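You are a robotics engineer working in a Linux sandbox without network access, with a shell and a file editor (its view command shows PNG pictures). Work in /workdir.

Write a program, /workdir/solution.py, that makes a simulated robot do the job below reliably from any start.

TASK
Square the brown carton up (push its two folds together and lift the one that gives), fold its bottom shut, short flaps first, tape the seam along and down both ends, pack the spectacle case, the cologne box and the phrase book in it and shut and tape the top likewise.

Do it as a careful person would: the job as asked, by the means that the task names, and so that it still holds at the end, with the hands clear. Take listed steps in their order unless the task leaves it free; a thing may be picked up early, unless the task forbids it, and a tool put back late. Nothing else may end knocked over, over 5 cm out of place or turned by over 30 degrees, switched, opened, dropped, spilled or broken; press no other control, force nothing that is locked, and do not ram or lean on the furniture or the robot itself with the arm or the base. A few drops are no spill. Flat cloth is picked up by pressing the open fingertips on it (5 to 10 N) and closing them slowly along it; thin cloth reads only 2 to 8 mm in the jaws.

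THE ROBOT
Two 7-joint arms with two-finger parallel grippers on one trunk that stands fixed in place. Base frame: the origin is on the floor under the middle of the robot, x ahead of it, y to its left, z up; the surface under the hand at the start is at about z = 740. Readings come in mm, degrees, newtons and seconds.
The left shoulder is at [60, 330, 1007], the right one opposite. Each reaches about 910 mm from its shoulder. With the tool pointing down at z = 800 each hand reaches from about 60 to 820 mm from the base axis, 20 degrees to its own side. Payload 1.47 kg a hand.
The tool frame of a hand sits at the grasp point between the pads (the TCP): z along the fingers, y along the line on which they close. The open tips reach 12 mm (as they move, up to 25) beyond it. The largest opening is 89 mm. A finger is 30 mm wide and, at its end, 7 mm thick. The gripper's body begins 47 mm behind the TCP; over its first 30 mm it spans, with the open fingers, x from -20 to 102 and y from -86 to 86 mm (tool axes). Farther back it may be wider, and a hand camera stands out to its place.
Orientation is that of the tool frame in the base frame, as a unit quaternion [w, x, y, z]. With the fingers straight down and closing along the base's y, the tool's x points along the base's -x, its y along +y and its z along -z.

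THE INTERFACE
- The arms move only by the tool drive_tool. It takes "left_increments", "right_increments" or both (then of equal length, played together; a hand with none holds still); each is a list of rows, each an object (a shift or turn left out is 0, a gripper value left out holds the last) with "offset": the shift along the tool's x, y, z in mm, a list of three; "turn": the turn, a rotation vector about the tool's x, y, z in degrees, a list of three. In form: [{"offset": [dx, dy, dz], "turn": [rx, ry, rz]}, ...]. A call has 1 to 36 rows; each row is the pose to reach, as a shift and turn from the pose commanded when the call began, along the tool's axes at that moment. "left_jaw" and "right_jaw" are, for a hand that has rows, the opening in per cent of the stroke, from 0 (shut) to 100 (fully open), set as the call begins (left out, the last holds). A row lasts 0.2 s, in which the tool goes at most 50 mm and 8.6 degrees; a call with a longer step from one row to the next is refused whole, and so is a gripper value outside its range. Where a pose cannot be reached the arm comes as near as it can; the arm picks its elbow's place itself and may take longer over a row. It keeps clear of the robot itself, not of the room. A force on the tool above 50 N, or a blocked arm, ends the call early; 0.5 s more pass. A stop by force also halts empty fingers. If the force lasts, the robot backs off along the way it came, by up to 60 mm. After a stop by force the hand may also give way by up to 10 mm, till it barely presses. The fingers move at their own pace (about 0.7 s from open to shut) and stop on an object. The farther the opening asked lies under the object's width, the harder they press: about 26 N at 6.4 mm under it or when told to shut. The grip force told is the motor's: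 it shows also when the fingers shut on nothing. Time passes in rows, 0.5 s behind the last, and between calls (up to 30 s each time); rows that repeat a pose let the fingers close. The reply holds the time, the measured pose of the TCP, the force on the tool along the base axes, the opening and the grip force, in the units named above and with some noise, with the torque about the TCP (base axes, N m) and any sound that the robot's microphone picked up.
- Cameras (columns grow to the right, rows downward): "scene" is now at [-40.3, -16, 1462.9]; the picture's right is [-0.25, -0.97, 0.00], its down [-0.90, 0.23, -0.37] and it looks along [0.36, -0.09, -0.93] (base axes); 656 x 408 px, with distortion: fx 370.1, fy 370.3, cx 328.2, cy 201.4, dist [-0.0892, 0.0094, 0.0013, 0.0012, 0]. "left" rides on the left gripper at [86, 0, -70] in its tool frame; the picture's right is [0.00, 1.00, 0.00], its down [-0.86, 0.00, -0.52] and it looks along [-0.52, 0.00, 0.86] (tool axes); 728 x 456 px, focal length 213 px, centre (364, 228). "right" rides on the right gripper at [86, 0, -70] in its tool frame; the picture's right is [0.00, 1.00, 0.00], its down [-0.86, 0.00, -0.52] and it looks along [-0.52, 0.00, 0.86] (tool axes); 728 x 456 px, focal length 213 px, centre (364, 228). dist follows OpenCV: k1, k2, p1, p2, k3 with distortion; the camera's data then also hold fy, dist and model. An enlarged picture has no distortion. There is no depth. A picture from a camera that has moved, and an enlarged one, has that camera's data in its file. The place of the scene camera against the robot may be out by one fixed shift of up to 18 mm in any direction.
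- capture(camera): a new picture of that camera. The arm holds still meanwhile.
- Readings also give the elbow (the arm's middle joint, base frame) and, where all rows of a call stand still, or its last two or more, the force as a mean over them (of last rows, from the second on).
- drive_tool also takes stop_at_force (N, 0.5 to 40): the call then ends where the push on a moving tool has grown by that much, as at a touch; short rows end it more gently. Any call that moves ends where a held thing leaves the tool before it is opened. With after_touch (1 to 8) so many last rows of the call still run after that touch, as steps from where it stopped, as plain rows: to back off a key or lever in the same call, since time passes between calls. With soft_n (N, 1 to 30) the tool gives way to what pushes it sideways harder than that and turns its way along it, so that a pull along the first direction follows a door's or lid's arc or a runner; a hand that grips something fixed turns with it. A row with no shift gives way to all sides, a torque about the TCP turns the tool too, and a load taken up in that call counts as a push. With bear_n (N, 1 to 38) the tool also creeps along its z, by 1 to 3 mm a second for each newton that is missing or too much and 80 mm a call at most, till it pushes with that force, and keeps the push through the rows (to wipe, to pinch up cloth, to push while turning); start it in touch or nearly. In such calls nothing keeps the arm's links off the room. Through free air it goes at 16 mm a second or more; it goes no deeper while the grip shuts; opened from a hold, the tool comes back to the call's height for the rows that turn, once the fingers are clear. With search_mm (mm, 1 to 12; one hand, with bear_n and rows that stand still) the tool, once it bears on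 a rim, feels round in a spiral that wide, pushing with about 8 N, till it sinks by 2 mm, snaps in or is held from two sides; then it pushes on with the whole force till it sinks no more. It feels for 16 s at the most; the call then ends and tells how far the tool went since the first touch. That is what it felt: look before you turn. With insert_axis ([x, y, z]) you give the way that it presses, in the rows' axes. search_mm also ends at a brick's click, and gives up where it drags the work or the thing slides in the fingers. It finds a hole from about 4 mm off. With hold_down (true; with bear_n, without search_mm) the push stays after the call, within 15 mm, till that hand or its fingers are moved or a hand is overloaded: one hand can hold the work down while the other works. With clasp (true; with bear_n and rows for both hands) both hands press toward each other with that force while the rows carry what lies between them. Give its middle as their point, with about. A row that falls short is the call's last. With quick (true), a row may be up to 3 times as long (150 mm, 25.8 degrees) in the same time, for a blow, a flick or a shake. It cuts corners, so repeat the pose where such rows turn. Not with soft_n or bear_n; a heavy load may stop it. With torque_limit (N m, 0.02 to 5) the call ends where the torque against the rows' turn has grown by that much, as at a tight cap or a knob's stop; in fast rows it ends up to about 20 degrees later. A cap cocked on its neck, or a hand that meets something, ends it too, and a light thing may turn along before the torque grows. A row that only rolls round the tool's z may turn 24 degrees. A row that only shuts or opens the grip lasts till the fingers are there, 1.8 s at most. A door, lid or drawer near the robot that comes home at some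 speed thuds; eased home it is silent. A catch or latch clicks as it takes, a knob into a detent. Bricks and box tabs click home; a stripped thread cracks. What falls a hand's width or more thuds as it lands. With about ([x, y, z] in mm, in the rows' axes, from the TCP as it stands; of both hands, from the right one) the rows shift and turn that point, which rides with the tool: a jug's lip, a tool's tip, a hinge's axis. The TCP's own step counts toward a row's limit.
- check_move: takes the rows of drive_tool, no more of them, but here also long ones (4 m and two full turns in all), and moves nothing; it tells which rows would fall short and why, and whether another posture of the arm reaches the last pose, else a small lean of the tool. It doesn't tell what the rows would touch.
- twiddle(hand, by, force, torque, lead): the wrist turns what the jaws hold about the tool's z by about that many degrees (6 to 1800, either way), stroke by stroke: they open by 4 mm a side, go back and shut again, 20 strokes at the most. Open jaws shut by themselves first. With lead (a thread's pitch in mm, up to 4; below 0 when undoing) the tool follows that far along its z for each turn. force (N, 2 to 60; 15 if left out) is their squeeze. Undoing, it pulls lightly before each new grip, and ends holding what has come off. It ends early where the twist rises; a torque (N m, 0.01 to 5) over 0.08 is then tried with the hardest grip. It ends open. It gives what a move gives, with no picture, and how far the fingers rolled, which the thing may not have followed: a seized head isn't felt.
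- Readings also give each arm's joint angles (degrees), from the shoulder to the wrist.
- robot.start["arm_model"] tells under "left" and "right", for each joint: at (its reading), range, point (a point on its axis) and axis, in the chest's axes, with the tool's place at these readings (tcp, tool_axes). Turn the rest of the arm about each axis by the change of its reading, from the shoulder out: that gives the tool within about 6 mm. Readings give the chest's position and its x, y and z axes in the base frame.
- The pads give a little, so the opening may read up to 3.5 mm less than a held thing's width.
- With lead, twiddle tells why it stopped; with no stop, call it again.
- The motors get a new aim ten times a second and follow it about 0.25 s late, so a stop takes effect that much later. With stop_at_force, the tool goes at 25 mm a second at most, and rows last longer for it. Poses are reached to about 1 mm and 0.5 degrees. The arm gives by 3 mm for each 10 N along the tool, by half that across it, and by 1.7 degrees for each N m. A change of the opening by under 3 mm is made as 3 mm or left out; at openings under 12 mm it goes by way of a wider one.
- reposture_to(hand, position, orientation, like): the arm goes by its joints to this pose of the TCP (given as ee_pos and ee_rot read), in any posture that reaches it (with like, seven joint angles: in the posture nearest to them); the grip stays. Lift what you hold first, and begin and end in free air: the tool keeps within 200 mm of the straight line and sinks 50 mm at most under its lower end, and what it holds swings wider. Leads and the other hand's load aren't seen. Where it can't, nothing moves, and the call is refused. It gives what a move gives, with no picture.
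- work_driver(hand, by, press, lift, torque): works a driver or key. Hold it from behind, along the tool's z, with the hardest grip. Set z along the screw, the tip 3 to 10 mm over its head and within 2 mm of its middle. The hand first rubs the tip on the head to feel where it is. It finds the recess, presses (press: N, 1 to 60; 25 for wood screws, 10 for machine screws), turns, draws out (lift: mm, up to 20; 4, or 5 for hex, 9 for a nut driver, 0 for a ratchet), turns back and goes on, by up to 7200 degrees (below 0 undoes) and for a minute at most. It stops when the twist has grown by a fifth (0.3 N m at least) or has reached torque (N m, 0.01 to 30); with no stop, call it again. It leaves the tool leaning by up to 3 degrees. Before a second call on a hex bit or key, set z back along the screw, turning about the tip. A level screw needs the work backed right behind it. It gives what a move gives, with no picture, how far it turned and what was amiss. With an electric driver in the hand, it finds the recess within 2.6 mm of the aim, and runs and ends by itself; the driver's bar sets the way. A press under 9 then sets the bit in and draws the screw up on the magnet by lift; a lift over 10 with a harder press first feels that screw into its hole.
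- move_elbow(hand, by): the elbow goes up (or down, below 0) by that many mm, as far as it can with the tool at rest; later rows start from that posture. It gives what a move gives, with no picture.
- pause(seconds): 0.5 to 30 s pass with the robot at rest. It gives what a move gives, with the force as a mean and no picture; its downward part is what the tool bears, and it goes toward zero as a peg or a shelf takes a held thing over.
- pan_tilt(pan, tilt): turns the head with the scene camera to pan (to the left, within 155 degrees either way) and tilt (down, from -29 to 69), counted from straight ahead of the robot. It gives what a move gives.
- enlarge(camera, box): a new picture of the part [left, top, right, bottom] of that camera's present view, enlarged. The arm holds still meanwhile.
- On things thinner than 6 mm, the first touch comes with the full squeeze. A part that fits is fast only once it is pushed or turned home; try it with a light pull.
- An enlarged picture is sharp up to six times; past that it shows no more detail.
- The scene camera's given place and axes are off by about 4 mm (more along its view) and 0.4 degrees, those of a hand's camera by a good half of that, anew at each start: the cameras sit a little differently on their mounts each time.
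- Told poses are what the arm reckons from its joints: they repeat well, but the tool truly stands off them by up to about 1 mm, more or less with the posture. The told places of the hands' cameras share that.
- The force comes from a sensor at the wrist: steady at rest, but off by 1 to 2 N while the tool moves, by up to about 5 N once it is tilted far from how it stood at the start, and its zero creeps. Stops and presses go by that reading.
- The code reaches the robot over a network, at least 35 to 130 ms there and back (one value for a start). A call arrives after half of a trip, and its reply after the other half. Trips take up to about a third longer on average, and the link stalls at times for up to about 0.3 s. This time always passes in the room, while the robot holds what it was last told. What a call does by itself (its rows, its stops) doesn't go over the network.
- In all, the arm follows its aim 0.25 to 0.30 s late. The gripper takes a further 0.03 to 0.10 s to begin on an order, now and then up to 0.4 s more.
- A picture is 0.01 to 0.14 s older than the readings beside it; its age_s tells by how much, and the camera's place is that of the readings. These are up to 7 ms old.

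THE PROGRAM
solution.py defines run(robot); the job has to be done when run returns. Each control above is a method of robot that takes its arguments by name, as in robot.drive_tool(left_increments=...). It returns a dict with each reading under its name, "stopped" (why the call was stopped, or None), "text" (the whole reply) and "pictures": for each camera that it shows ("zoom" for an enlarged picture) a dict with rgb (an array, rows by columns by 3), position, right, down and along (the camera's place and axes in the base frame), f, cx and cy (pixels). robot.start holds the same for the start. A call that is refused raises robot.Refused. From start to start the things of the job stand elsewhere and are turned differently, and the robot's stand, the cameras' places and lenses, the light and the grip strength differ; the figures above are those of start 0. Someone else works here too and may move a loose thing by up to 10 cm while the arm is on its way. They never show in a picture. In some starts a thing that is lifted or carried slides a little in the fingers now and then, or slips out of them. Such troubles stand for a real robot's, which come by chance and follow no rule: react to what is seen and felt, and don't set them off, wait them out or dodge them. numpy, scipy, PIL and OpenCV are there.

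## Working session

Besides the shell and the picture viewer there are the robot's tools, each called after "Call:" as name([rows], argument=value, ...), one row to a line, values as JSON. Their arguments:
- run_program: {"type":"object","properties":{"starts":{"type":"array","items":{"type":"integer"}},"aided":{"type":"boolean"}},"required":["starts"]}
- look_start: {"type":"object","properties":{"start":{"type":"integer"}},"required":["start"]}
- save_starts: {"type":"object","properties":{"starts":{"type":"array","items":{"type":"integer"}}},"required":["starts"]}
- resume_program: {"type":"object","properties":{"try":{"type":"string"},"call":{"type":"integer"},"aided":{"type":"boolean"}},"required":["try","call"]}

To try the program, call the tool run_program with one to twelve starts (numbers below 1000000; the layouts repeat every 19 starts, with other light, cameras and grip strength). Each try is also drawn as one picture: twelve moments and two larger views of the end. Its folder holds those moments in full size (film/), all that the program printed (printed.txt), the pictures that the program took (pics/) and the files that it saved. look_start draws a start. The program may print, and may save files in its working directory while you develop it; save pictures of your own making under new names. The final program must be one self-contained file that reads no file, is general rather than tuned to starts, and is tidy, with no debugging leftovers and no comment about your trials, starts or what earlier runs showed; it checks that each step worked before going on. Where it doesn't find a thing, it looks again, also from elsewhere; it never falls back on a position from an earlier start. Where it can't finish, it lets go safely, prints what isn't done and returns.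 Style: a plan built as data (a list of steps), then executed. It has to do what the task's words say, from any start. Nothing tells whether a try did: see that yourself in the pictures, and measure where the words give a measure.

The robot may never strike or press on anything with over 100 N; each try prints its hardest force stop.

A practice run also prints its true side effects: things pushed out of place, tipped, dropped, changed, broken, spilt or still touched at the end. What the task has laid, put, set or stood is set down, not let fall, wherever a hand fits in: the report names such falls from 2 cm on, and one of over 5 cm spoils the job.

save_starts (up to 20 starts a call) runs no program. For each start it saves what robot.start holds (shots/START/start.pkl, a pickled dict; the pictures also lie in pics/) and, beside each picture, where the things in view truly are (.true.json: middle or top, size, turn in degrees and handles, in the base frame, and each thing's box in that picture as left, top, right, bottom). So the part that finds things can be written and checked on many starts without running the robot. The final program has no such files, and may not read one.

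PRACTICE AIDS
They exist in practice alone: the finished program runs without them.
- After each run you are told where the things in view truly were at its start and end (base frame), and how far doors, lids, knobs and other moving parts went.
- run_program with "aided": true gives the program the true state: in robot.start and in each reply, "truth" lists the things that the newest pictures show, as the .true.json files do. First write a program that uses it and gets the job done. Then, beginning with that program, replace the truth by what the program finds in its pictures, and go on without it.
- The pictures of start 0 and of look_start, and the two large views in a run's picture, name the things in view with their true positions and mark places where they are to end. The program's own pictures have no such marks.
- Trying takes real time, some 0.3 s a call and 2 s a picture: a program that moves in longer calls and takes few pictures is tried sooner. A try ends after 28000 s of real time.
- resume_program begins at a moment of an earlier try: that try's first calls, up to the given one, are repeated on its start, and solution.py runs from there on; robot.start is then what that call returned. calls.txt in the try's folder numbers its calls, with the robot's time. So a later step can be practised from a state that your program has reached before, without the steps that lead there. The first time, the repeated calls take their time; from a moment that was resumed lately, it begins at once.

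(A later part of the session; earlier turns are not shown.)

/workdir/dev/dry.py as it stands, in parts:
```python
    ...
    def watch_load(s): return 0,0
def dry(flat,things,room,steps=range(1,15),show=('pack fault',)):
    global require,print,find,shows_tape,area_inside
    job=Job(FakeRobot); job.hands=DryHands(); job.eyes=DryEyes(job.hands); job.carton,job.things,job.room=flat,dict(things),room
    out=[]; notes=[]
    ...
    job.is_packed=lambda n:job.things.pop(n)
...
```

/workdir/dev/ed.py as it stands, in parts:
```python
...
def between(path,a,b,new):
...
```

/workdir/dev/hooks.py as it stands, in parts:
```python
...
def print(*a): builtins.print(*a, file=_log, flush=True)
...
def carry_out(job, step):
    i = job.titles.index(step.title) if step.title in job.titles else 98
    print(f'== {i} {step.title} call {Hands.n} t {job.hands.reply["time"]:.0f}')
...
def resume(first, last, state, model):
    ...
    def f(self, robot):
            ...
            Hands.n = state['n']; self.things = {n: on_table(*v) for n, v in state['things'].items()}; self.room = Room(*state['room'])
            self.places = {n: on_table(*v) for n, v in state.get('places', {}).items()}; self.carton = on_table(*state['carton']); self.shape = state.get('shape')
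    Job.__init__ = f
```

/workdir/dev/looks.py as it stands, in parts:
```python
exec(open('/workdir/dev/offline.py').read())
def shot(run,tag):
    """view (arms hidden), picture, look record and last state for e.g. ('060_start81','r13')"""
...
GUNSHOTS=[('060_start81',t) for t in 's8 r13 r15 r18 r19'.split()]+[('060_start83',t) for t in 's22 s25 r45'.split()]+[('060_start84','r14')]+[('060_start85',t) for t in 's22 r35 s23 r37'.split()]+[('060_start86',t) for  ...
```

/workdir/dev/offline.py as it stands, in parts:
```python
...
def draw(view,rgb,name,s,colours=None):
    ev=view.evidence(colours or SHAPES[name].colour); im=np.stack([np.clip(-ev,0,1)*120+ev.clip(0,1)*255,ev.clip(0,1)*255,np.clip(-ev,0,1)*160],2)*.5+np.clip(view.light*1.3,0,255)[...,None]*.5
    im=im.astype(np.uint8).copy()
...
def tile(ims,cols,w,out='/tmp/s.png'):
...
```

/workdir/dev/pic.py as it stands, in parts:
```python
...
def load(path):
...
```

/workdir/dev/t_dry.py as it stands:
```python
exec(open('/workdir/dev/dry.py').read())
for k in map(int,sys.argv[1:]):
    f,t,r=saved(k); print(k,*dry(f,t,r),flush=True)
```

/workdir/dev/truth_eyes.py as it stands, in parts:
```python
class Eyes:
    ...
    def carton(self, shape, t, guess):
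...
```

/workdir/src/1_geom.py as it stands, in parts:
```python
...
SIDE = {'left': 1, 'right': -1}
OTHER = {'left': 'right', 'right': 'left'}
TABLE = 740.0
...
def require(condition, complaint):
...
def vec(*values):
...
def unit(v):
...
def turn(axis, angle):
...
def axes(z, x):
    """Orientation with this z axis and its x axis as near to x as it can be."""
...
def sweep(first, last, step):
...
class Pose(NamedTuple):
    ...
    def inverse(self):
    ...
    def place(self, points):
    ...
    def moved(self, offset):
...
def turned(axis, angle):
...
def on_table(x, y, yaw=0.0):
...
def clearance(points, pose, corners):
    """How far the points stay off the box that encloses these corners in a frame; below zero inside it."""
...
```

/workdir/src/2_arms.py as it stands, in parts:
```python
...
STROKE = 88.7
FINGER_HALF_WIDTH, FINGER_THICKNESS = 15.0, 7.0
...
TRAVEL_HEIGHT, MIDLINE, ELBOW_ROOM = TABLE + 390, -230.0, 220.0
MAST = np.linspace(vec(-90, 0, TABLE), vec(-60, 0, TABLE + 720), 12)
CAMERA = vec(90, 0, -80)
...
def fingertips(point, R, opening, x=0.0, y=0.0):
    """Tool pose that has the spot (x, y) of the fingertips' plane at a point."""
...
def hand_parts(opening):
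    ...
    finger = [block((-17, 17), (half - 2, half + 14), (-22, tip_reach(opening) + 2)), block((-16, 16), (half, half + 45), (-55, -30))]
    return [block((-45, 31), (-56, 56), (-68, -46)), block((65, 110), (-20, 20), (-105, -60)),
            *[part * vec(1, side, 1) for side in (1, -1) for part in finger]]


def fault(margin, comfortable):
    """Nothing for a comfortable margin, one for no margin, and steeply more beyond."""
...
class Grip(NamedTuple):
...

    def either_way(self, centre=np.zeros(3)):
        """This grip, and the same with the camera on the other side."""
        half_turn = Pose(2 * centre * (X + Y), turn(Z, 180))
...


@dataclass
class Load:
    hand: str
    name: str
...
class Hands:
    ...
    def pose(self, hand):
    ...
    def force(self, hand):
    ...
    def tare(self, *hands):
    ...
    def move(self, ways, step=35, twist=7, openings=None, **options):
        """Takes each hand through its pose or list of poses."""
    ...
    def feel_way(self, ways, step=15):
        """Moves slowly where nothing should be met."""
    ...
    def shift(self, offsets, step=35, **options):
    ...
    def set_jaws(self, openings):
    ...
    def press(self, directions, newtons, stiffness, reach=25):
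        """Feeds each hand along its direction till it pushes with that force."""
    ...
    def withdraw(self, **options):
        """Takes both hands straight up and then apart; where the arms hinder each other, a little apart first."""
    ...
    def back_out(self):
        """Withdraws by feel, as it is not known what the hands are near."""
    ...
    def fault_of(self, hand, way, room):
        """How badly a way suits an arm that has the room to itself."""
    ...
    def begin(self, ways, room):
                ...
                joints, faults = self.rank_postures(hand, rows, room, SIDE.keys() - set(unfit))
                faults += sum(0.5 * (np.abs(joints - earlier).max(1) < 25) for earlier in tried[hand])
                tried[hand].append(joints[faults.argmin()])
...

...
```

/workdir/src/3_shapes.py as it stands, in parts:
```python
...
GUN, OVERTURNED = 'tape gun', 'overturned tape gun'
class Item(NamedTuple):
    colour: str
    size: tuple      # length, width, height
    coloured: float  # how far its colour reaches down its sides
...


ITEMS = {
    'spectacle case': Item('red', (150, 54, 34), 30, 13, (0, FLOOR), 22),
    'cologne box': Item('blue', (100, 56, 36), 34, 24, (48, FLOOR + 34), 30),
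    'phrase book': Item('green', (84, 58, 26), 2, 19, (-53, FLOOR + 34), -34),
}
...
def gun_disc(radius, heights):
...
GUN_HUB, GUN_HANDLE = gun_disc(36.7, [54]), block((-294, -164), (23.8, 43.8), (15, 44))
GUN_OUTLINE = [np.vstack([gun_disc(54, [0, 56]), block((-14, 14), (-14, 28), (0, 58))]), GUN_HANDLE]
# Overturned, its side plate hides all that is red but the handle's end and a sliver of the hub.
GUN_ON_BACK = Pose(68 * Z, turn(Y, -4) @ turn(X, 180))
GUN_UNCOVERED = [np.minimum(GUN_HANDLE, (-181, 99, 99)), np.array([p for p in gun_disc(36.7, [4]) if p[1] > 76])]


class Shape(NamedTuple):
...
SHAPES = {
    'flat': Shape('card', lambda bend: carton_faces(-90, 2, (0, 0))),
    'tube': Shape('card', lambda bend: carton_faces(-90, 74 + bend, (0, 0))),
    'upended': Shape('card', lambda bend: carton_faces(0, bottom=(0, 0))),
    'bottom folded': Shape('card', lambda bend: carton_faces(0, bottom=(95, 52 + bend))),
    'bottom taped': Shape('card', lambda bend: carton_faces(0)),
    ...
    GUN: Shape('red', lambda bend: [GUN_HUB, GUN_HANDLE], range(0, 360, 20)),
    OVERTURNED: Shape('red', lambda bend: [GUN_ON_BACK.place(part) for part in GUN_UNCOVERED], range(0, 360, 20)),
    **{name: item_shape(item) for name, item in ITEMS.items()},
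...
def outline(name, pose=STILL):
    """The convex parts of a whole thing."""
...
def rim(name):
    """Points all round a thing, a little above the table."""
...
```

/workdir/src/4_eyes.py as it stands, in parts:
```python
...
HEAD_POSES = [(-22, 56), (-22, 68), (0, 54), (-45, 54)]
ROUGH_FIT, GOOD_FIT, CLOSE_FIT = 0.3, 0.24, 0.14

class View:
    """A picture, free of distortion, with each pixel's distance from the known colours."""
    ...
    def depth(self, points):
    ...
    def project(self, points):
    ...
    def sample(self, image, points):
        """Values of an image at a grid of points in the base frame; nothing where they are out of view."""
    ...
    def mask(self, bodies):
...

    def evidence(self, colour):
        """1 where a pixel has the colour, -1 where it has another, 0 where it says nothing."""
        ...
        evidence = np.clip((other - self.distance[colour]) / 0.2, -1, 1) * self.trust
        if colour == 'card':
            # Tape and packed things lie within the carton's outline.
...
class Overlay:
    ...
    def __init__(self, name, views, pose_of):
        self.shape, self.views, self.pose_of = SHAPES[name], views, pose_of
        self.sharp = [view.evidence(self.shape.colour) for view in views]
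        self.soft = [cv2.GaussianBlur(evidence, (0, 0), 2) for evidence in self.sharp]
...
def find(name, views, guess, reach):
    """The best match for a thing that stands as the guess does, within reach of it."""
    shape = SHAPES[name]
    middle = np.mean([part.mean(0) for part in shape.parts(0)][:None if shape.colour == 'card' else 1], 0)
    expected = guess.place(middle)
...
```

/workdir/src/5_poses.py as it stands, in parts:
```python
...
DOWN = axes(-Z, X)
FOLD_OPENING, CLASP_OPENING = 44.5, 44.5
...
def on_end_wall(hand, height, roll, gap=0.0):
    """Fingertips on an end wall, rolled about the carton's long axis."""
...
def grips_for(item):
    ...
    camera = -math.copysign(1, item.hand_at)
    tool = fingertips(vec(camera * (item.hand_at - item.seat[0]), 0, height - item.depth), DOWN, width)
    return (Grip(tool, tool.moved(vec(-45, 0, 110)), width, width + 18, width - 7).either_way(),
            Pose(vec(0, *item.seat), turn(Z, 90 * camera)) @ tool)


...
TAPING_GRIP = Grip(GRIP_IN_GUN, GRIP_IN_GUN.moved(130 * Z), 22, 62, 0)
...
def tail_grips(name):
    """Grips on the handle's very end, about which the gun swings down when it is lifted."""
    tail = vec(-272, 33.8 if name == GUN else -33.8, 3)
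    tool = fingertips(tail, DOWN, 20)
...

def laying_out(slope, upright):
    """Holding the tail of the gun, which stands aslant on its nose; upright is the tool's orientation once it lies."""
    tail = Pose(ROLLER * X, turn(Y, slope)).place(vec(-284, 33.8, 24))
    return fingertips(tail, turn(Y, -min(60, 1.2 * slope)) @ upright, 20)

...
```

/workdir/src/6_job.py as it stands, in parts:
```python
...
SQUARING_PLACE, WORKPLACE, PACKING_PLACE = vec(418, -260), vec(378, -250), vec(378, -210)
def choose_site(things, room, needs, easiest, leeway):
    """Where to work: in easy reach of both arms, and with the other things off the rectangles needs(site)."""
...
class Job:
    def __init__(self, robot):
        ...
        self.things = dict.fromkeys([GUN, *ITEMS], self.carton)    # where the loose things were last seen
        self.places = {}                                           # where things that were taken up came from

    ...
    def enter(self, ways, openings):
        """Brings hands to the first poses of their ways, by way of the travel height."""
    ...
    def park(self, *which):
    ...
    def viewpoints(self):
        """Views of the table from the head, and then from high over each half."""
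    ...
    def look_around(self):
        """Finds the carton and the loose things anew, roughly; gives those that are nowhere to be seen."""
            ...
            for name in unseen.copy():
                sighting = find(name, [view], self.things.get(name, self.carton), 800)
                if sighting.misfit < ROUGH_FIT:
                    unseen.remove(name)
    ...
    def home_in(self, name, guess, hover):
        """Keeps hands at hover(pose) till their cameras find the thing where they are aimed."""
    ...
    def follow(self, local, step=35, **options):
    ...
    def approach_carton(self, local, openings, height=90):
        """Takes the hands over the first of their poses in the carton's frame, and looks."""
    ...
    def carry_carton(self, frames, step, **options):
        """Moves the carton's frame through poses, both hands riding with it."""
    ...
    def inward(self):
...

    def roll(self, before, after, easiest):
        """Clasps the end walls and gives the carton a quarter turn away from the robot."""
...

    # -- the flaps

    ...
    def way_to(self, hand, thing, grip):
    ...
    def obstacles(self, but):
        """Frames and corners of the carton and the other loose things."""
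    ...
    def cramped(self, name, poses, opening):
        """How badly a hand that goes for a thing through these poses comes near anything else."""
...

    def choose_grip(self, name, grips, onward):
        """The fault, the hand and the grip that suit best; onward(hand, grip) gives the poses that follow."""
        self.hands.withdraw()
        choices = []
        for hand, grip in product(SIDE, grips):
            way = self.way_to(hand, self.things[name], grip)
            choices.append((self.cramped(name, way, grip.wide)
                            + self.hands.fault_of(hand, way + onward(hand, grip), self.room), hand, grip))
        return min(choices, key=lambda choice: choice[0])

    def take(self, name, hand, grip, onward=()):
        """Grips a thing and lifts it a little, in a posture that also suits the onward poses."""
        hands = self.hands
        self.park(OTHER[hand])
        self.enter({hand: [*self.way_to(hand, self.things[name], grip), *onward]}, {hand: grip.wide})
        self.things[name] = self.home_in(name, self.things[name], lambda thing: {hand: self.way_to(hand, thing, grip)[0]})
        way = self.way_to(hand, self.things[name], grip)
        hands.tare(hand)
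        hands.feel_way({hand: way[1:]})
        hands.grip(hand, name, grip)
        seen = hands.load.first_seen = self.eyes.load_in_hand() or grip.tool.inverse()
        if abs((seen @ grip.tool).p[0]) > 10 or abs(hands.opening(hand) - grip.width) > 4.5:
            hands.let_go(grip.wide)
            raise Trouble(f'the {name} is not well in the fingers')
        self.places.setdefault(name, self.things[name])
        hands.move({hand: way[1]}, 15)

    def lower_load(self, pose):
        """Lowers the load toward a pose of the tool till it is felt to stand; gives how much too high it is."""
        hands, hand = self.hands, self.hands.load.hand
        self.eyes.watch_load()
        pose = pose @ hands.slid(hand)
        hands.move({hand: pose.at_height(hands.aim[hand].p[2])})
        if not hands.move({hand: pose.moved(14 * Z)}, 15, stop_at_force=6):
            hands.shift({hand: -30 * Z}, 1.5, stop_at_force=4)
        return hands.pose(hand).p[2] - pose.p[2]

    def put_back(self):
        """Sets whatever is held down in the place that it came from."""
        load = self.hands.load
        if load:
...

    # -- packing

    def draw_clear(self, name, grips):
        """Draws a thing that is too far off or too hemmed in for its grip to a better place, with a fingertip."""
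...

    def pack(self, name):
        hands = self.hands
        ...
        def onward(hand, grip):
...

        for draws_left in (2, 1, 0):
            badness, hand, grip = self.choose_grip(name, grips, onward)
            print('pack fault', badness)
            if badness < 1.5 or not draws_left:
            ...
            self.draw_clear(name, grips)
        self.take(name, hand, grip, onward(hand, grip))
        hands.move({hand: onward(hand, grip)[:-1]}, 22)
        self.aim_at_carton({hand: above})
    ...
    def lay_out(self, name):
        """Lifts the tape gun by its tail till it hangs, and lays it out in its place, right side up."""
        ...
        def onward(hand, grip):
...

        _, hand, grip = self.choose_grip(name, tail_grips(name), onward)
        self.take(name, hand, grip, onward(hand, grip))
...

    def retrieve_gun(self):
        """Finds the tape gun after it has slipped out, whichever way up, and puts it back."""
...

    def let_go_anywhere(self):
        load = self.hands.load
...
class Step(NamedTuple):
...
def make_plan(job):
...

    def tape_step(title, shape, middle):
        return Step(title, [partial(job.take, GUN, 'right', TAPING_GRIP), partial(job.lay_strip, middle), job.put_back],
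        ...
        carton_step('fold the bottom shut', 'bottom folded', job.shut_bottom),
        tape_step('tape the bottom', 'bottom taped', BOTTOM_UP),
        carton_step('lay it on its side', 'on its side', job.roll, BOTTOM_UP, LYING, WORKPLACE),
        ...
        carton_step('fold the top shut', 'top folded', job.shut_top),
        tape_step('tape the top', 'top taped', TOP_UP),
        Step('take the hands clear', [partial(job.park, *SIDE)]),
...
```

View /tmp/s.png

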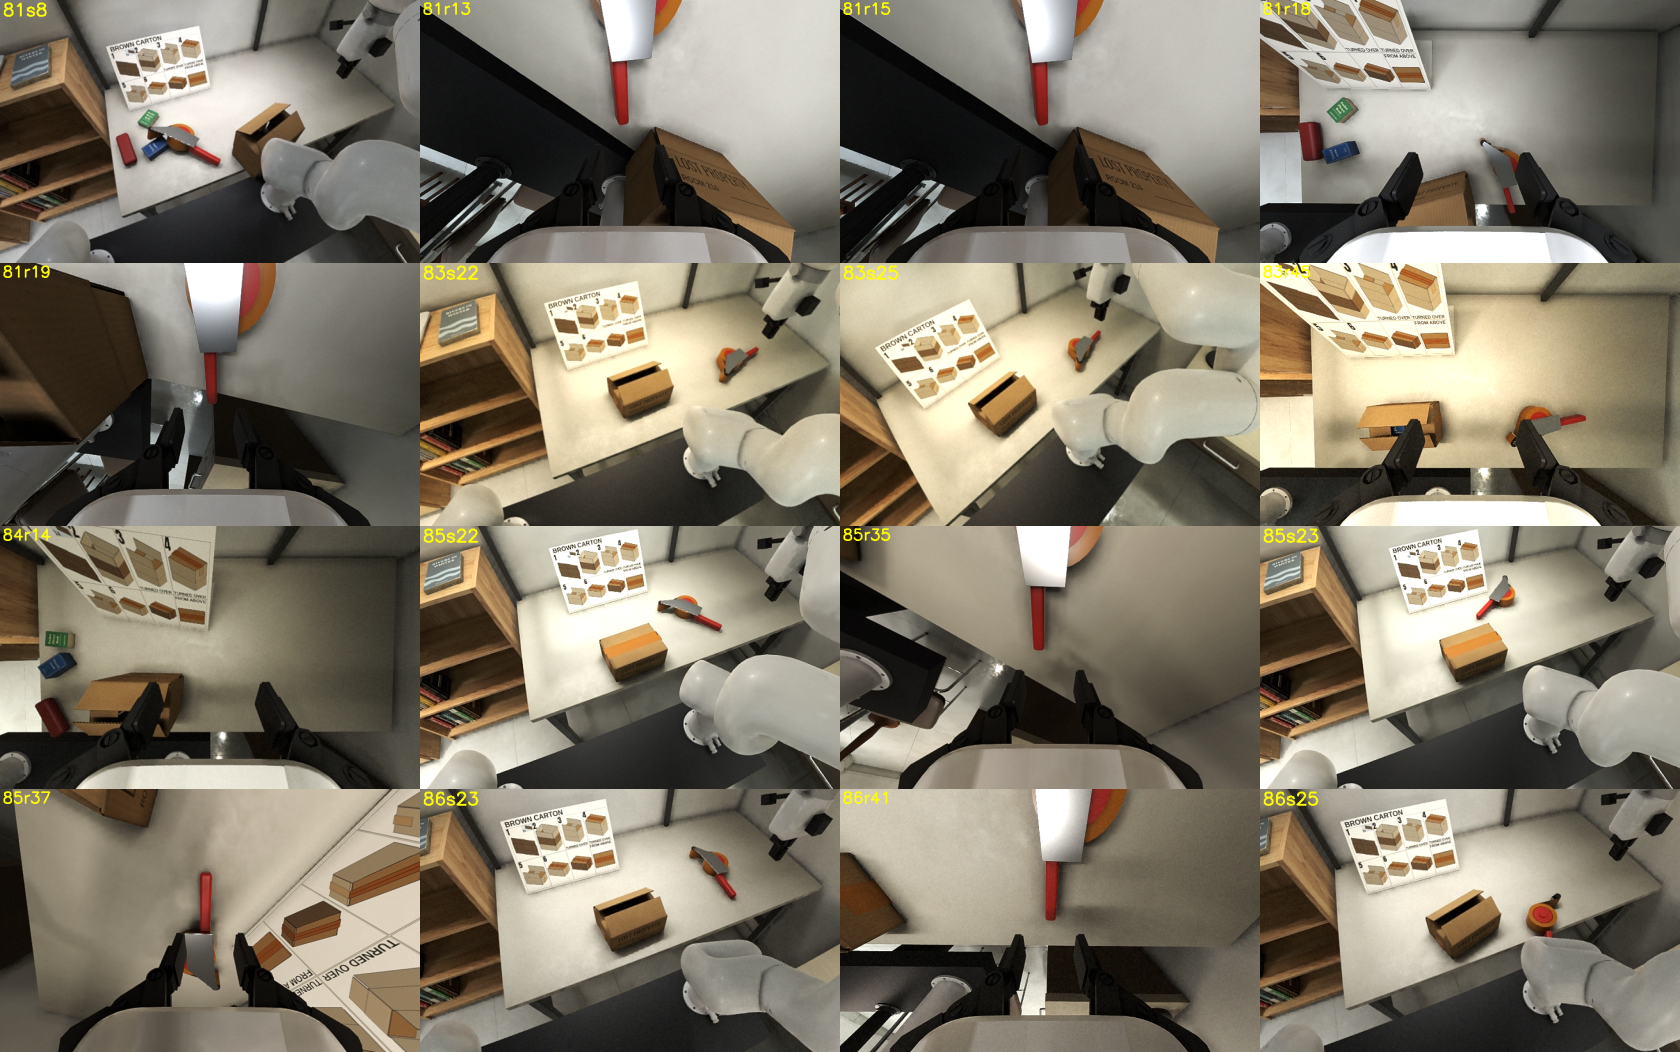

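```bash
cd /workdir; rm -rf /tmp/src_bak_060; cp -r src /tmp/src_bak_060; dev/do <<'E'
sub(S,"""# Overturned, its side plate hides all that is red but the handle's end and a sliver of the hub.
GUN_ON_BACK = Pose(68 * Z, turn(Y, -4) @ turn(X, 180))
GUN_UNCOVERED = [np.minimum(GUN_HANDLE, (-181, 99, 99)), np.array([p for p in gun_disc(36.7, [4]) if p[1] > 76])]
""","""# Overturned, its side plate hides all but the handle's end and two segments of the roll.
GUN_ON_BACK = Pose(68 * Z, turn(Y, -4) @ turn(X, 180))
GUN_UNCOVERED = [np.array([p for p in gun_disc(53.5, [4, 52]) if p[1] > 72]), np.minimum(GUN_HANDLE, (-181, 99, 99))]
""")
sub(S,"""    colour: str
    parts: Callable ""","""    colours: str
    parts: Callable """)
sub(S,"OVERTURNED: Shape('red',","OVERTURNED: Shape('red tape',")
between(E,"    def evidence(self, colour):","        if colour == 'card':",'''    def evidence(self, colours):
        """1 where a pixel has one of the colours, -1 where it has another, 0 where it says nothing."""
        own, other = (np.min([distance for name, distance in self.distance.items() if (name in colours) == wanted], 0)
                      for wanted in (True, False))
        evidence = np.clip((other - own) / 0.2, -1, 1) * self.trust
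''')
sub(E,"if colour == 'card':","if colours == 'card':")
sub(E,"view.evidence(self.shape.colour)","view.evidence(self.shape.colours)")
sub(E,"if shape.colour == 'card' else","if shape.colours == 'card' else")
sub('/workdir/dev/offline.py',"SHAPES[name].colour)","SHAPES[name].colours)")
E
cat > dev/t_over.py <<'E'
exec(open('/workdir/dev/looks.py').read())
ims=[]
for r,t in GUNSHOTS:
    p,b,l,s=shot(r,t); v=View(p,b); wide=l['reach']>200; guess=on_table(*l['guess'])
    R=[find(n,[v],guess,l['reach']) for n in (GUN,OVERTURNED)]
    print(r[-2:],t,*[f'{s.pose.p[:2]} {s.pose.yaw:.1f} {s.misfit:.2f} |' for s in R])
    k=int(R[1].misfit<R[0].misfit); im=draw(v,p['rgb'],(GUN,OVERTURNED)[k],R[k])
    c=v.project(R[k].pose.place(vec(-140,0,30))).astype(int); W=120 if wide else 300; H=W*456//728
    ims.append(cv2.getRectSubPix(im,(2*W,2*H),(float(c[0]),float(c[1]))))
tile(ims,4,420)
E
python3 dev/t_over.py
```

```text
81 s8 [302.2 201.5] 177.9 0.32 | [ 270.7 -270.9] -148.2 0.33 |
81 r13 [348.6 189.9] 120.6 1.00 | [ 355.4 -199.6] -179.7 0.08 |
81 r15 [353.  195.5] 119.4 1.00 | [ 349.8 -195.7] 177.8 0.10 |
81 r18 [545.1   6.1] -38.5 0.42 | [ 305. -504.] 11.8 0.23 |
81 r19 [   3.  -668.2] -158.5 0.12 | [   6.  -673.9] -171.8 0.31 |
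83 s22 [ 441.2 -729. ] 99.9 0.53 | [ 329.7 -638.3] 104.1 0.31 |
83 s25 [ 548.5 -542.2] 135.4 1.00 | [ 331.7 -638. ] 103.6 0.31 |
83 r45 [ 369.7 -934.4] -77.0 0.54 | [ 316.8 -620.4] 102.8 0.17 |
84 r14 [379.6  17.4] -28.5 0.19 | [350.7 252.6] 22.2 0.20 |
85 s22 [ 326.7 -534.9] 172.3 0.38 | [ 650.2 -471.6] 30.9 0.41 |
85 r35 [ 561.8 -445.4] 134.6 0.46 | [ 542.1 -676.9] -162.0 0.19 |
85 s23 [ 620.2 -222.1] 113.5 0.45 | [ 819.7 -560.6] -54.4 0.12 |
85 r37 [ 799.6 -369.7] 148.9 1.00 | [ 777.5 -555.1] -60.2 0.05 |
86 s23 [ 657.3 -699.4] -1.5 0.37 | [ 668.9 -653.2] -5.0 0.36 |
86 r41 [ 755.2 -540.4] 48.2 0.33 | [ 415.1 -768.3] 149.0 0.12 |
86 s25 [ 393.7 -558.6] -22.8 0.25 | [ 361.8 -337.2] 27.2 0.36 |
```

View /tmp/s.png

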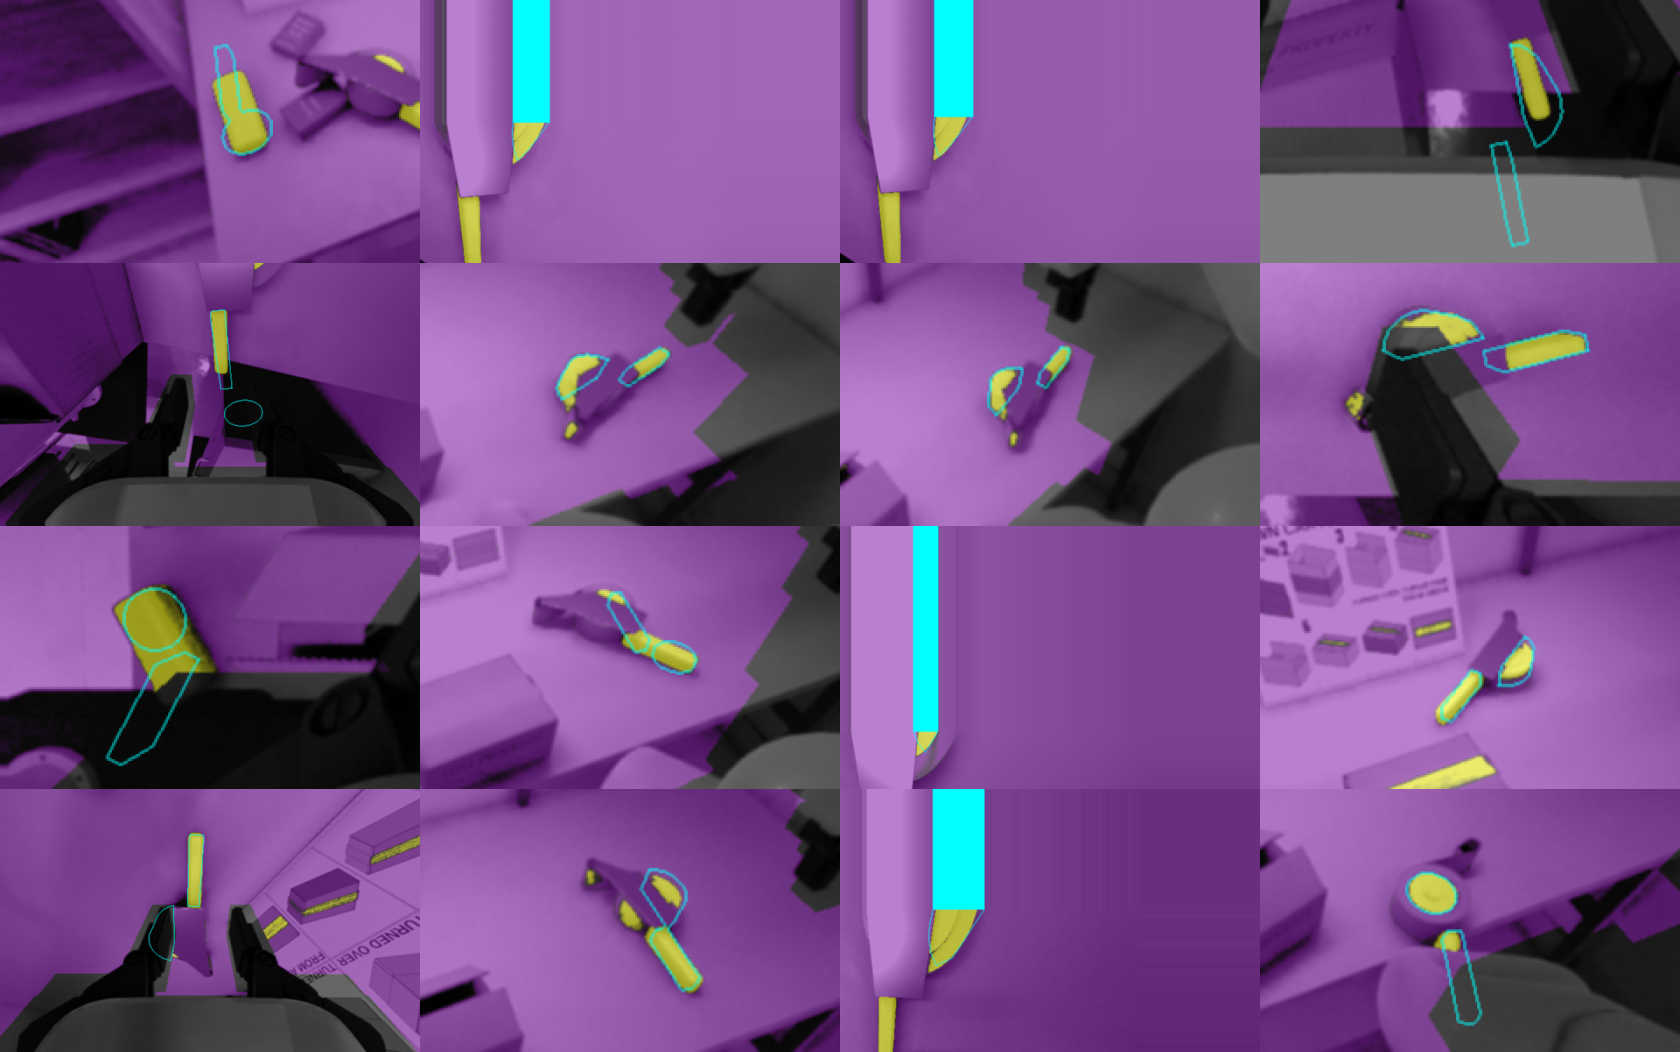

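```bash
cd /workdir; cp /tmp/src_bak_060/*.py src/; sed -i 's/SHAPES\[name\].colours)/SHAPES[name].colour)/' dev/offline.py; dev/do <<'E'
sub(E,"""        self.trust[self.mask([body for body in hidden if self.depth(body).min() > 15]) > 0] = 0
""","""        self.hide(hidden)
""")
sub(E,"""    def evidence(self, colour):""",'''    def hide(self, bodies):
        self.trust[self.mask([body for body in bodies if self.depth(body).min() > 15]) > 0] = 0

    def shows_whole(self, name, pose):
        """Whether no coloured part of a thing in this pose would be hidden."""
        return all(self.sample(self.trust, pose.place(part)[None]).mean() > 0.6 for part in SHAPES[name].parts(0))

    def evidence(self, colour):''')
sub(E,"""    state = min(states, key=overlay.misfit)
""","""    patch = min(states, key=overlay.misfit)[:2]
    state = min((state for state in states if np.linalg.norm(state[:2] - patch) < 40), key=overlay.cost)
""")
E
cat > dev/t_over.py <<'E'
exec(open('/workdir/dev/looks.py').read())
ims=[]
S=[('060_start81',t) for t in 's8 r13 s10 s13 l10 r18 r19'.split()]+[('060_start83',t) for t in 's22 s23 s24 s25 l27 r45'.split()]+[('060_start84',t) for t in 's8 l10 r14'.split()]+[('060_start85',t) for t in 's22 r35 s23 r37'.split()]+[('060_start86',t) for t in 's23 r41 s25 s28'.split()]
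for r,t in S:
    p,b,l,s=shot(r,t); v=View(p,b); wide=l['reach']>200; guess=on_table(*l['guess'])
    if wide: v.hide([q for n,w in s['things'].items() if n in ITEMS for q in outline(n,on_table(*w))]+outline(s['shape'],on_table(*s['carton'])))
    R=[find(n,[v],guess,l['reach']) for n in (GUN,OVERTURNED)]
    print(r[-2:],t,*[f'{s.pose.p[:2]} {s.pose.yaw:.1f} {s.misfit:.2f} {v.shows_whole(n,s.pose)} |' for n,s in zip((GUN,OVERTURNED),R)])
E
python3 dev/t_over.py
```

```text
81 s8 [360.  -17.1] 104.6 0.42 False | [525.3 -52.7] 18.9 0.57 False |
81 r13 [348.6 189.9] 120.6 1.00 False | [450.8  39.1] 40.9 0.10 False |
81 s10 [ 548.3 -588.2] 10.5 1.00 False | [ 548.3 -588.2] 10.5 1.00 False |
81 s13 [ 548.3 -588.2] 10.5 1.00 False | [ 548.3 -588.2] 10.5 1.00 False |
81 l10 [ 282.  -523.9] -107.3 1.00 False | [ 370.1 -299.2] 70.1 1.00 False |
81 r18 [ 502.1 -634.4] 34.4 1.00 False | [  -0.8 -705.8] -165.4 0.03 False |
81 r19 [   3.1 -668.4] -158.4 0.12 False | [ 455.3 -503.5] 18.0 0.07 True |
83 s22 [ 441.2 -729. ] 99.9 0.53 False | [ 330.1 -648.9] 104.2 0.19 True |
83 s23 [ 416.9 -722.6] 107.7 0.60 False | [ 331.9 -646.9] 103.4 0.19 True |
83 s24 [ 480.  -747.2] 80.7 0.48 False | [  505.3 -1137.4] -79.6 0.15 False |
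83 s25 [ 548.5 -542.2] 135.4 1.00 True | [ 486.8 -967.9] -92.2 1.00 True |
83 l27 [ 200.7 -306.3] -139.5 1.00 False | [  424.5 -1067.7] -95.3 0.30 False |
83 r45 [ 369.7 -934.4] -77.0 0.54 False | [ 317. -622.] 102.7 0.19 False |
84 s8 [ 435.2 -468.3] -68.3 1.00 False | [472.4 303. ] 26.5 0.41 False |
84 l10 [ 464.2 -480.7] -1.0 1.00 False | [44.   8.1] -152.4 1.00 False |
84 r14 [ 200.9 -329.9] -130.5 1.00 False | [  81.8 -795.3] -160.1 1.00 False |
85 s22 [ 326.7 -534.9] 172.3 0.38 True | [ 629.9 -450.3] 37.9 0.04 True |
85 r35 [ 561.8 -445.4] 134.6 0.46 False | [ 609.2 -442.5] 37.0 0.04 False |
85 s23 [ 670.  -451.7] -29.7 0.54 False | [ 812.2 -559.8] -56.3 0.02 True |
85 r37 [ 826.3 -374.1] 142.1 1.00 False | [ 782.5 -549.6] -58.5 0.03 False |
86 s23 [ 656.1 -705.8] -3.2 0.38 True | [ 666.  -629.2] 0.6 0.02 True |
86 r41 [ 755.2 -540.4] 48.2 0.33 False | [ 637.6 -631.2] 0.3 0.04 False |
86 s25 [ 393.7 -558.6] -22.8 0.25 False | [  70.5 -503. ] 178.8 0.52 False |
86 s28 [ 385.6 -570.2] -28.8 0.14 False | [  73.7 -484. ] 173.2 0.47 False |
```

```bash
cd /workdir; cat runs/05[48]_*/log.txt runs/060_start8[25]/log.txt | grep -oE 'fault [0-9.]+$' | sort -k2 -n | tail -5; python3 - <<'E'
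import pickle
L=pickle.load(open('/workdir/dev/layouts.pkl','rb'))
for k in range(19):
    f,t,r=L[k]; print(k,[int(v) for v in f],{n[:4]:[int(v) for v in p] for n,p in t.items()},[int(v) for v in r])
E
```

```text
fault 257.59
fault 257.59
fault 257.60
fault 257.60
fault 257.73
0 [471, -217, 12] {'tape': [587, -637, -13], 'spec': [381, 153, 10], 'colo': [289, 31, 152], 'phra': [539, 101, 115]} [204, 226, 666, -1]
1 [390, -110, 0] {'tape': [612, -470, 9], 'spec': [370, 235, -2], 'colo': [584, 142, -9], 'phra': [579, 252, -23]} [216, 340, 702, 134]
2 [455, -318, -2] {'tape': [723, -682, -5], 'spec': [412, 34, -180], 'colo': [402, -61, 4], 'phra': [602, 9, -117]} [269, 127, 734, -151]
3 [364, -226, -12] {'tape': [594, -550, 15], 'spec': [364, 185, -34], 'colo': [506, 60, -8], 'phra': [618, 166, 113]} [268, 282, 694, 116]
4 [455, -321, 13] {'tape': [626, -558, 34], 'spec': [382, 56, 19], 'colo': [426, -73, 171], 'phra': [561, -3, -179]} [206, 123, 683, -169]
5 [463, -231, -12] {'tape': [557, -599, 10], 'spec': [456, 157, 7], 'colo': [421, 33, 108], 'phra': [576, 36, -49]} [211, 228, 667, 140]
6 [524, -270, 1] {'tape': [680, -587, 36], 'spec': [407, 57, 166], 'colo': [552, 103, -118], 'phra': [676, -10, 115]} [311, 190, 782, -169]
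7 [440, -253, 28] {'tape': [657, -645, 1], 'spec': [301, 98, -162], 'colo': [316, -11, -13], 'phra': [562, 38, 139]} [206, 170, 659, 20]
8 [393, -203, 9] {'tape': [550, -507, 18], 'spec': [286, 146, -161], 'colo': [453, 92, -34], 'phra': [572, 122, 84]} [207, 228, 612, -61]
9 [427, -226, 15] {'tape': [688, -528, 9], 'spec': [601, 173, -174], 'colo': [392, 52, -84], 'phra': [548, 58, 78]} [316, 240, 778, -37]
10 [471, -159, 13] {'tape': [648, -621, -13], 'spec': [367, 142, 104], 'colo': [497, 94, -165], 'phra': [633, 129, -105]} [249, 269, 678, 143]
11 [559, -252, -13] {'tape': [674, -584, 7], 'spec': [409, 49, 21], 'colo': [612, 78, 114], 'phra': [738, 97, 83]} [313, 178, 715, -10]
12 [472, -174, -19] {'tape': [679, -441, 34], 'spec': [352, 152, 177], 'colo': [543, 79, -29], 'phra': [685, 155, 173]} [250, 278, 751, 68]
13 [517, -198, 3] {'tape': [623, -531, -6], 'spec': [381, 82, -142], 'colo': [624, 48, -161], 'phra': [637, 174, -6]} [262, 261, 703, -85]
14 [496, -297, -9] {'tape': [616, -597, 2], 'spec': [321, 55, 101], 'colo': [466, 5, -40], 'phra': [619, 68, 116]} [253, 187, 715, -100]
15 [567, -297, 10] {'tape': [806, -538, 27], 'spec': [403, 137, -162], 'colo': [417, -11, 53], 'phra': [560, -1, 59]} [318, 233, 738, 8]
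16 [466, -242, -12] {'tape': [620, -443, 59], 'spec': [335, 131, 141], 'colo': [535, 173, 173], 'phra': [505, 34, -131]} [205, 233, 646, 134]
17 [503, -195, -19] {'tape': [691, -616, -13], 'spec': [420, 186, -179], 'colo': [443, 87, 31], 'phra': [656, 189, -131]} [320, 275, 743, 50]
18 [349, -232, 9] {'tape': [663, -602, 10], 'spec': [340, 138, 8], 'colo': [351, 33, 12], 'phra': [655, 81, -131]} [208, 223, 517, -16]
```

```bash
cd /workdir; cat runs/058_*/log.txt runs/060_start8[25]/log.txt | grep -oE 'q .*fault [0-9.]+$' | grep -oE '[0-9.]+$' | sort -n | tail -4; dev/do <<'E'
sub(A,"""                faults += sum(0.5 *""","""                require(faults.min() < HOPELESS, f'the {hand} arm cannot get there')
                faults += sum(0.5 *""")
sub(A,"""MAST = np""","""TOLERABLE, HOPELESS = 1.5, 20.0    # as faults
MAST = np""")
sub(J,"""find(name, [view], self.things.get(name, self.carton), 800)
""","""find(name, [view], *((self.things[name], 800) if name in self.things else (self.carton, 400)))
""")
sub(J,"""        self.places = {}   ""","""        self.site = self.carton                                    # where the carton was set down
        self.places = {}   """)
between(J,"    def roll(self","    # -- the flaps",'''    def roll(self, before, after, easiest, half_turn=45):
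        """Clasps the end walls and gives the carton a quarter turn away from the robot, on its way to a free site."""
        hands = self.hands
        aloft, gap = 160.0 if half_turn else after + 10, 32 if self.shape == 'tube' else 18
        site = choose_site(self.things, self.room, lambda site: [(site, (118, 135))], easiest, (40, 65))
        to_site = self.carton.inverse() @ site
        self.approach_carton({hand: [on_end_wall(hand, before, -half_turn, gap)]
                              + [to_site @ on_end_wall(hand, aloft, roll) for roll in sweep(-half_turn, half_turn, 15)]
                              + [to_site @ on_end_wall(hand, after, half_turn, 18)] for hand in SIDE},
                             dict.fromkeys(SIDE, CLASP_OPENING), 130)
        self.feel_way({hand: on_end_wall(hand, before, -half_turn, gap) for hand in SIDE})
        self.follow({hand: on_end_wall(hand, before, -half_turn, -2) for hand in SIDE}, 3)
        hands.press(self.inward(), 12, 2.5)
        try:
            self.carry_carton([self.carton.moved(min(20, aloft - before) * Z), site.moved((aloft - before) * Z)], 10)
            self.carton = self.carton.moved(before * Z)
            self.carry_carton([self.carton @ turned(Y, 2 * half_turn)], 10)
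            require(all(hands.force(hand) @ way < -4 for hand, way in self.inward().items()), 'the carton slipped out')
            hands.shift(dict.fromkeys(SIDE, (after + 9 - aloft) * Z), 10)
        finally:
            self.carton = self.site = site
            lowest = min(hands.aim[hand].p[2] for hand in SIDE)
            hands.shift(dict.fromkeys(SIDE, min(TABLE + 35 - lowest, -20) * Z), 1.5, stop_at_force=3)
            hands.shift({hand: -20 * way for hand, way in self.inward().items()}, 4)

''')
between(J,"    def choose_grip(self","    def take(self",'''    def choose_grip(self, name, grips, onward):
        """The hand and the grip that suit best, once the thing lies clear; onward(hand, grip) gives the poses that follow."""
        def badness(hand, grip):
            way = self.way_to(hand, self.things[name], grip)
            return self.cramped(name, way, grip.wide) + self.hands.fault_of(hand, way + onward(hand, grip), self.room)

        for draws_left in (2, 1, 0):
            self.hands.withdraw()
            worst, hand, grip = min(((badness(*choice), *choice) for choice in product(SIDE, grips)), key=lambda c: c[0])
            print('pack fault', worst)
            if worst < TOLERABLE or not draws_left:
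                return hand, grip
            self.draw_clear(name, hand, grips)

    def draw_clear(self, name, taker, grips):
        """Draws a thing that is out of a hand's reach or too hemmed in for its grip to a better place, with a fingertip."""
        hands, thing, body = self.hands, self.things[name], outline(name)[0]
        top = vec(*body.mean(0)[:2], body[:, 2].max())
        shoulders = {hand: hands.arms[hand].points[1] * (X + Y) + TABLE * Z for hand in SIDE}
        hand = min(SIDE, key=lambda hand: np.linalg.norm(thing.place(top) - shoulders[hand]))

        def way_fault(way):
            swept = np.vstack([thing.moved(part * way).place(rim(name)) for part in (0.25, 0.5, 0.75, 1)])
            end = thing.moved(way)
            x, y, _ = end.place(top)
            reach = np.linalg.norm((end @ grips[0].tool).p - shoulders[taker])
            return (fault(min(clearance(swept, *obstacle) for obstacle in self.obstacles(name)), 15)
                    + min(self.cramped(name, self.way_to(taker, end, grip), grip.wide + 30) for grip in grips)
                    + fault(min(720 - reach, reach - 220), 150)
                    + fault(min(x - self.room.front, self.room.left - y) - 30, 60))

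        way = min((turn(Z, angle) @ X * length for angle in range(0, 360, 20) for length in (60, 100)), key=way_fault)
        outward = (thing.place(top) - shoulders[hand]) * (X + Y)
        R = axes(np.interp(np.linalg.norm(outward), [450, 700], [0, 0.7]) * unit(outward) - Z, outward)

        def over(thing, height):
            return fingertips(thing.place(top) + height * Z, R, 0, -FINGER_HALF_WIDTH)

        self.park(OTHER[hand])
        self.enter({hand: [over(thing, 100), over(thing, 0), over(thing.moved(way), 0)]}, {hand: STROKE})
        thing = self.home_in(name, thing, lambda thing: {hand: over(thing, 100)})
        hands.set_jaws({hand: 0})
        hands.tare(hand)
        hands.feel_way({hand: over(thing, 6)})
        hands.press({hand: -Z}, 6 if name in ITEMS else 14, 3.5)
        hands.shift({hand: way}, 6)
        hands.shift({hand: 100 * Z}, 10)
        hands.set_jaws({hand: STROKE})
        self.things[name] = self.home_in(name, thing.moved(way), lambda thing: {hand: over(thing, 100)})

''')
i=open('/workdir/src/6_job.py').read()
a=i.index("    # -- packing"); b=i.index("    def pack(self")
open('/workdir/src/6_job.py','w').write(i[:a]+"    # -- packing\n\n"+i[b:])
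between(J,"        for draws_left in (2, 1, 0):\n            badness","        self.take(name, hand, grip, onward(hand, grip))\n        hands.move({hand: onward","        hand, grip = self.choose_grip(name, grips, onward)\n")
sub(J,"_, hand, grip = self.choose_grip(name, tail_grips","hand, grip = self.choose_grip(name, tail_grips")
sub(J,"abs((seen @ grip.tool).p[0]) > 10","abs((seen @ grip.tool).p[0]) > 14")
between(J,"    def retrieve_gun(self","    def let_go_anywhere",'''    def find_gun(self):
        """Which way up the tape gun has landed, and where."""
        options = []
        for view in self.viewpoints():
            view.hide([part for name, pose in self.things.items() if SHAPES[name].colour == 'red' for part in outline(name, pose)])
            for name in (GUN, OVERTURNED):
                pose, _, misfit = find(name, [view], self.places[GUN], 800)
                options.append((misfit + 0.12 * (not view.shows_whole(name, pose)), name, pose))
            doubt, name, pose = min(options, key=lambda option: option[0])
            if doubt < 0.12:
                break
        require(doubt < ROUGH_FIT, 'the tape gun is nowhere to be seen')
        return name, pose

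    def retrieve_gun(self):
        """Sees to it that the tape gun can be taken again after a fall, and that the carton has not been left shoved aside."""
        self.things = {name: pose for name, pose in self.things.items() if name in ITEMS}
        self.look_around()
        name, self.things[name] = self.find_gun()
        way = self.way_to('right', self.things[name], TAPING_GRIP)
        if name == OVERTURNED or self.cramped(name, way, TAPING_GRIP.wide) + self.hands.fault_of('right', way, self.room) > TOLERABLE:
            self.lay_out(name)
        if np.any(np.greater(self.carton.gap(self.site), (60, 12))):
            middle = outline(self.shape)[0][:, 2].mean()
            self.roll(middle, middle, WORKPLACE, half_turn=0)

    def return_gun(self):
        if GUN in self.places:
            self.take(GUN, 'right', TAPING_GRIP)
            self.put_back()

    def recover(self):
        """Gets back to empty hands and a known table."""
        self.hands.back_out()
        self.put_back()
        if GUN in self.places:
            self.retrieve_gun()
        else:
            self.look_around()

''')
between(J,"    def tape_step(","    return [\n",'''    def tape_steps(title, shape, middle):
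        return [Step(title, [partial(job.take, GUN, 'right', TAPING_GRIP), partial(job.lay_strip, middle), job.put_back],
                     partial(job.is_taped, shape, middle)),
                Step('leave the tape gun in its place', [job.return_gun])]

''')
sub(J,"        tape_step('tape the bottom'","        *tape_steps('tape the bottom'")
sub(J,"        tape_step('tape the top'","        *tape_steps('tape the top'")
between(P,"    tail = vec(-272","\n\n\ndef laying_out","""    tail = vec(-266, 33.8 if name == GUN else -33.8, 3)
    tools = [fingertips(tail, turn(Z, yaw) @ DOWN, 20) for yaw in (0, 180)]
    return [Grip(tool, tool.moved(vec(90, 0, 170)), 22, 50, 0, firm=False) for tool in tools]""")
sub(P,"vec(-284, 33.8, 24)","vec(-278, 33.8, 24)")
between(A,"\n    def either_way","\n\n@dataclass","")
sub(P,"""    tool = fingertips(vec(camera * (item.hand_at - item.seat[0]), 0, height - item.depth), DOWN, width)
    return (Grip(tool, tool.moved(vec(-45, 0, 110)), width, width + 18, width - 7).either_way(),
            Pose(vec(0, *item.seat), turn(Z, 90 * camera)) @ tool)""","""    tool = fingertips(vec(camera * (item.hand_at - item.seat[0]), 0, height - item.depth), DOWN, width)
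    grips = [Grip(turned(Z, yaw) @ tool, turned(Z, yaw) @ tool.moved(vec(-45, 0, 110)), width, width + 18, width - 7)
             for yaw in (0, 180)]
    return grips, Pose(vec(0, *item.seat), turn(Z, 90 * camera)) @ tool""")
sub(E,"ROUGH_FIT, GOOD_FIT, CLOSE_FIT = 0.3, 0.24, 0.14","ROUGH_FIT, GOOD_FIT = 0.3, 0.24")
sub('/workdir/dev/hooks.py',"i = job.titles.index(step.title) if step.title in job.titles else 98","i = job.titles.index(step.title, getattr(job, 'at', SPAN[0])) if step.title in job.titles else 98; job.at = i")
sub('/workdir/dev/hooks.py',"self.shape = state.get('shape')","self.shape = state.get('shape'); self.site = self.carton")
E
sed -n '/^class Grip/,/^class Hands/p' src/2_arms.py; sed -i 's/range(1,15)/range(1,17)/' dev/dry.py; python3 dev/t_dry.py 0 11 15
```

```text
0.77
0.83
0.84
1.39
class Grip(NamedTuple):
    tool: Pose       # in the thing's frame
    hover: Pose      # from where the hand's camera looks for the thing
    width: float     # of the thing between the pads
    wide: float      # the opening on the way down
    tight: float     # the opening that is asked for to hold it
    firm: bool = True    # whether the thing keeps its pose between the pads


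@dataclass
class Load:
    hand: str
    name: str
    grip: Grip
    opening: float
    first_seen: Pose = None    # the thing in the tool's frame, before it was lifted
    slid: Pose = STILL         # what the tool has to make up for since then


class Hands:
0 [ 380. -210.] [1638.   178.6] [0.16, 0.16, 0.42, 0.04, 0.76, 0.0, 0.39, 0.71, 0.12, 0.1, 0.1, 0.07, 0.37, 0.77, 0.0, 0.17] [0.08, 0.04, 0.07]
11 [ 390. -210.] [1373.9  187. ] [0.14, 0.16, 0.41, 0.04, 0.65, 0.0, 0.4, 0.64, 0.12, 0.1, 0.04, 0.11, 0.43, 0.65, 0.0, 0.17] [0.07, 0.04, 27.85, 0.11]
15 [ 400. -230.] [1486.3  178.6] [0.17, 0.17, 0.37, 0.05, 0.66, 0.0, 0.4, 0.5, 0.13, 0.1, 0.1, 0.12, 0.32, 0.66, 0.0, 0.17] [0.07, 0.05, 0.12]
```

```bash
cd /workdir
sed "s/BUDGET = .*/BUDGET = {'gun': _rng.uniform(0, 2500)}/" dev/x_drop.py > dev/x_drop1.py; dev/build quiet to=7 extra=dev/x_drop1.py
```

```text
(no output)
```

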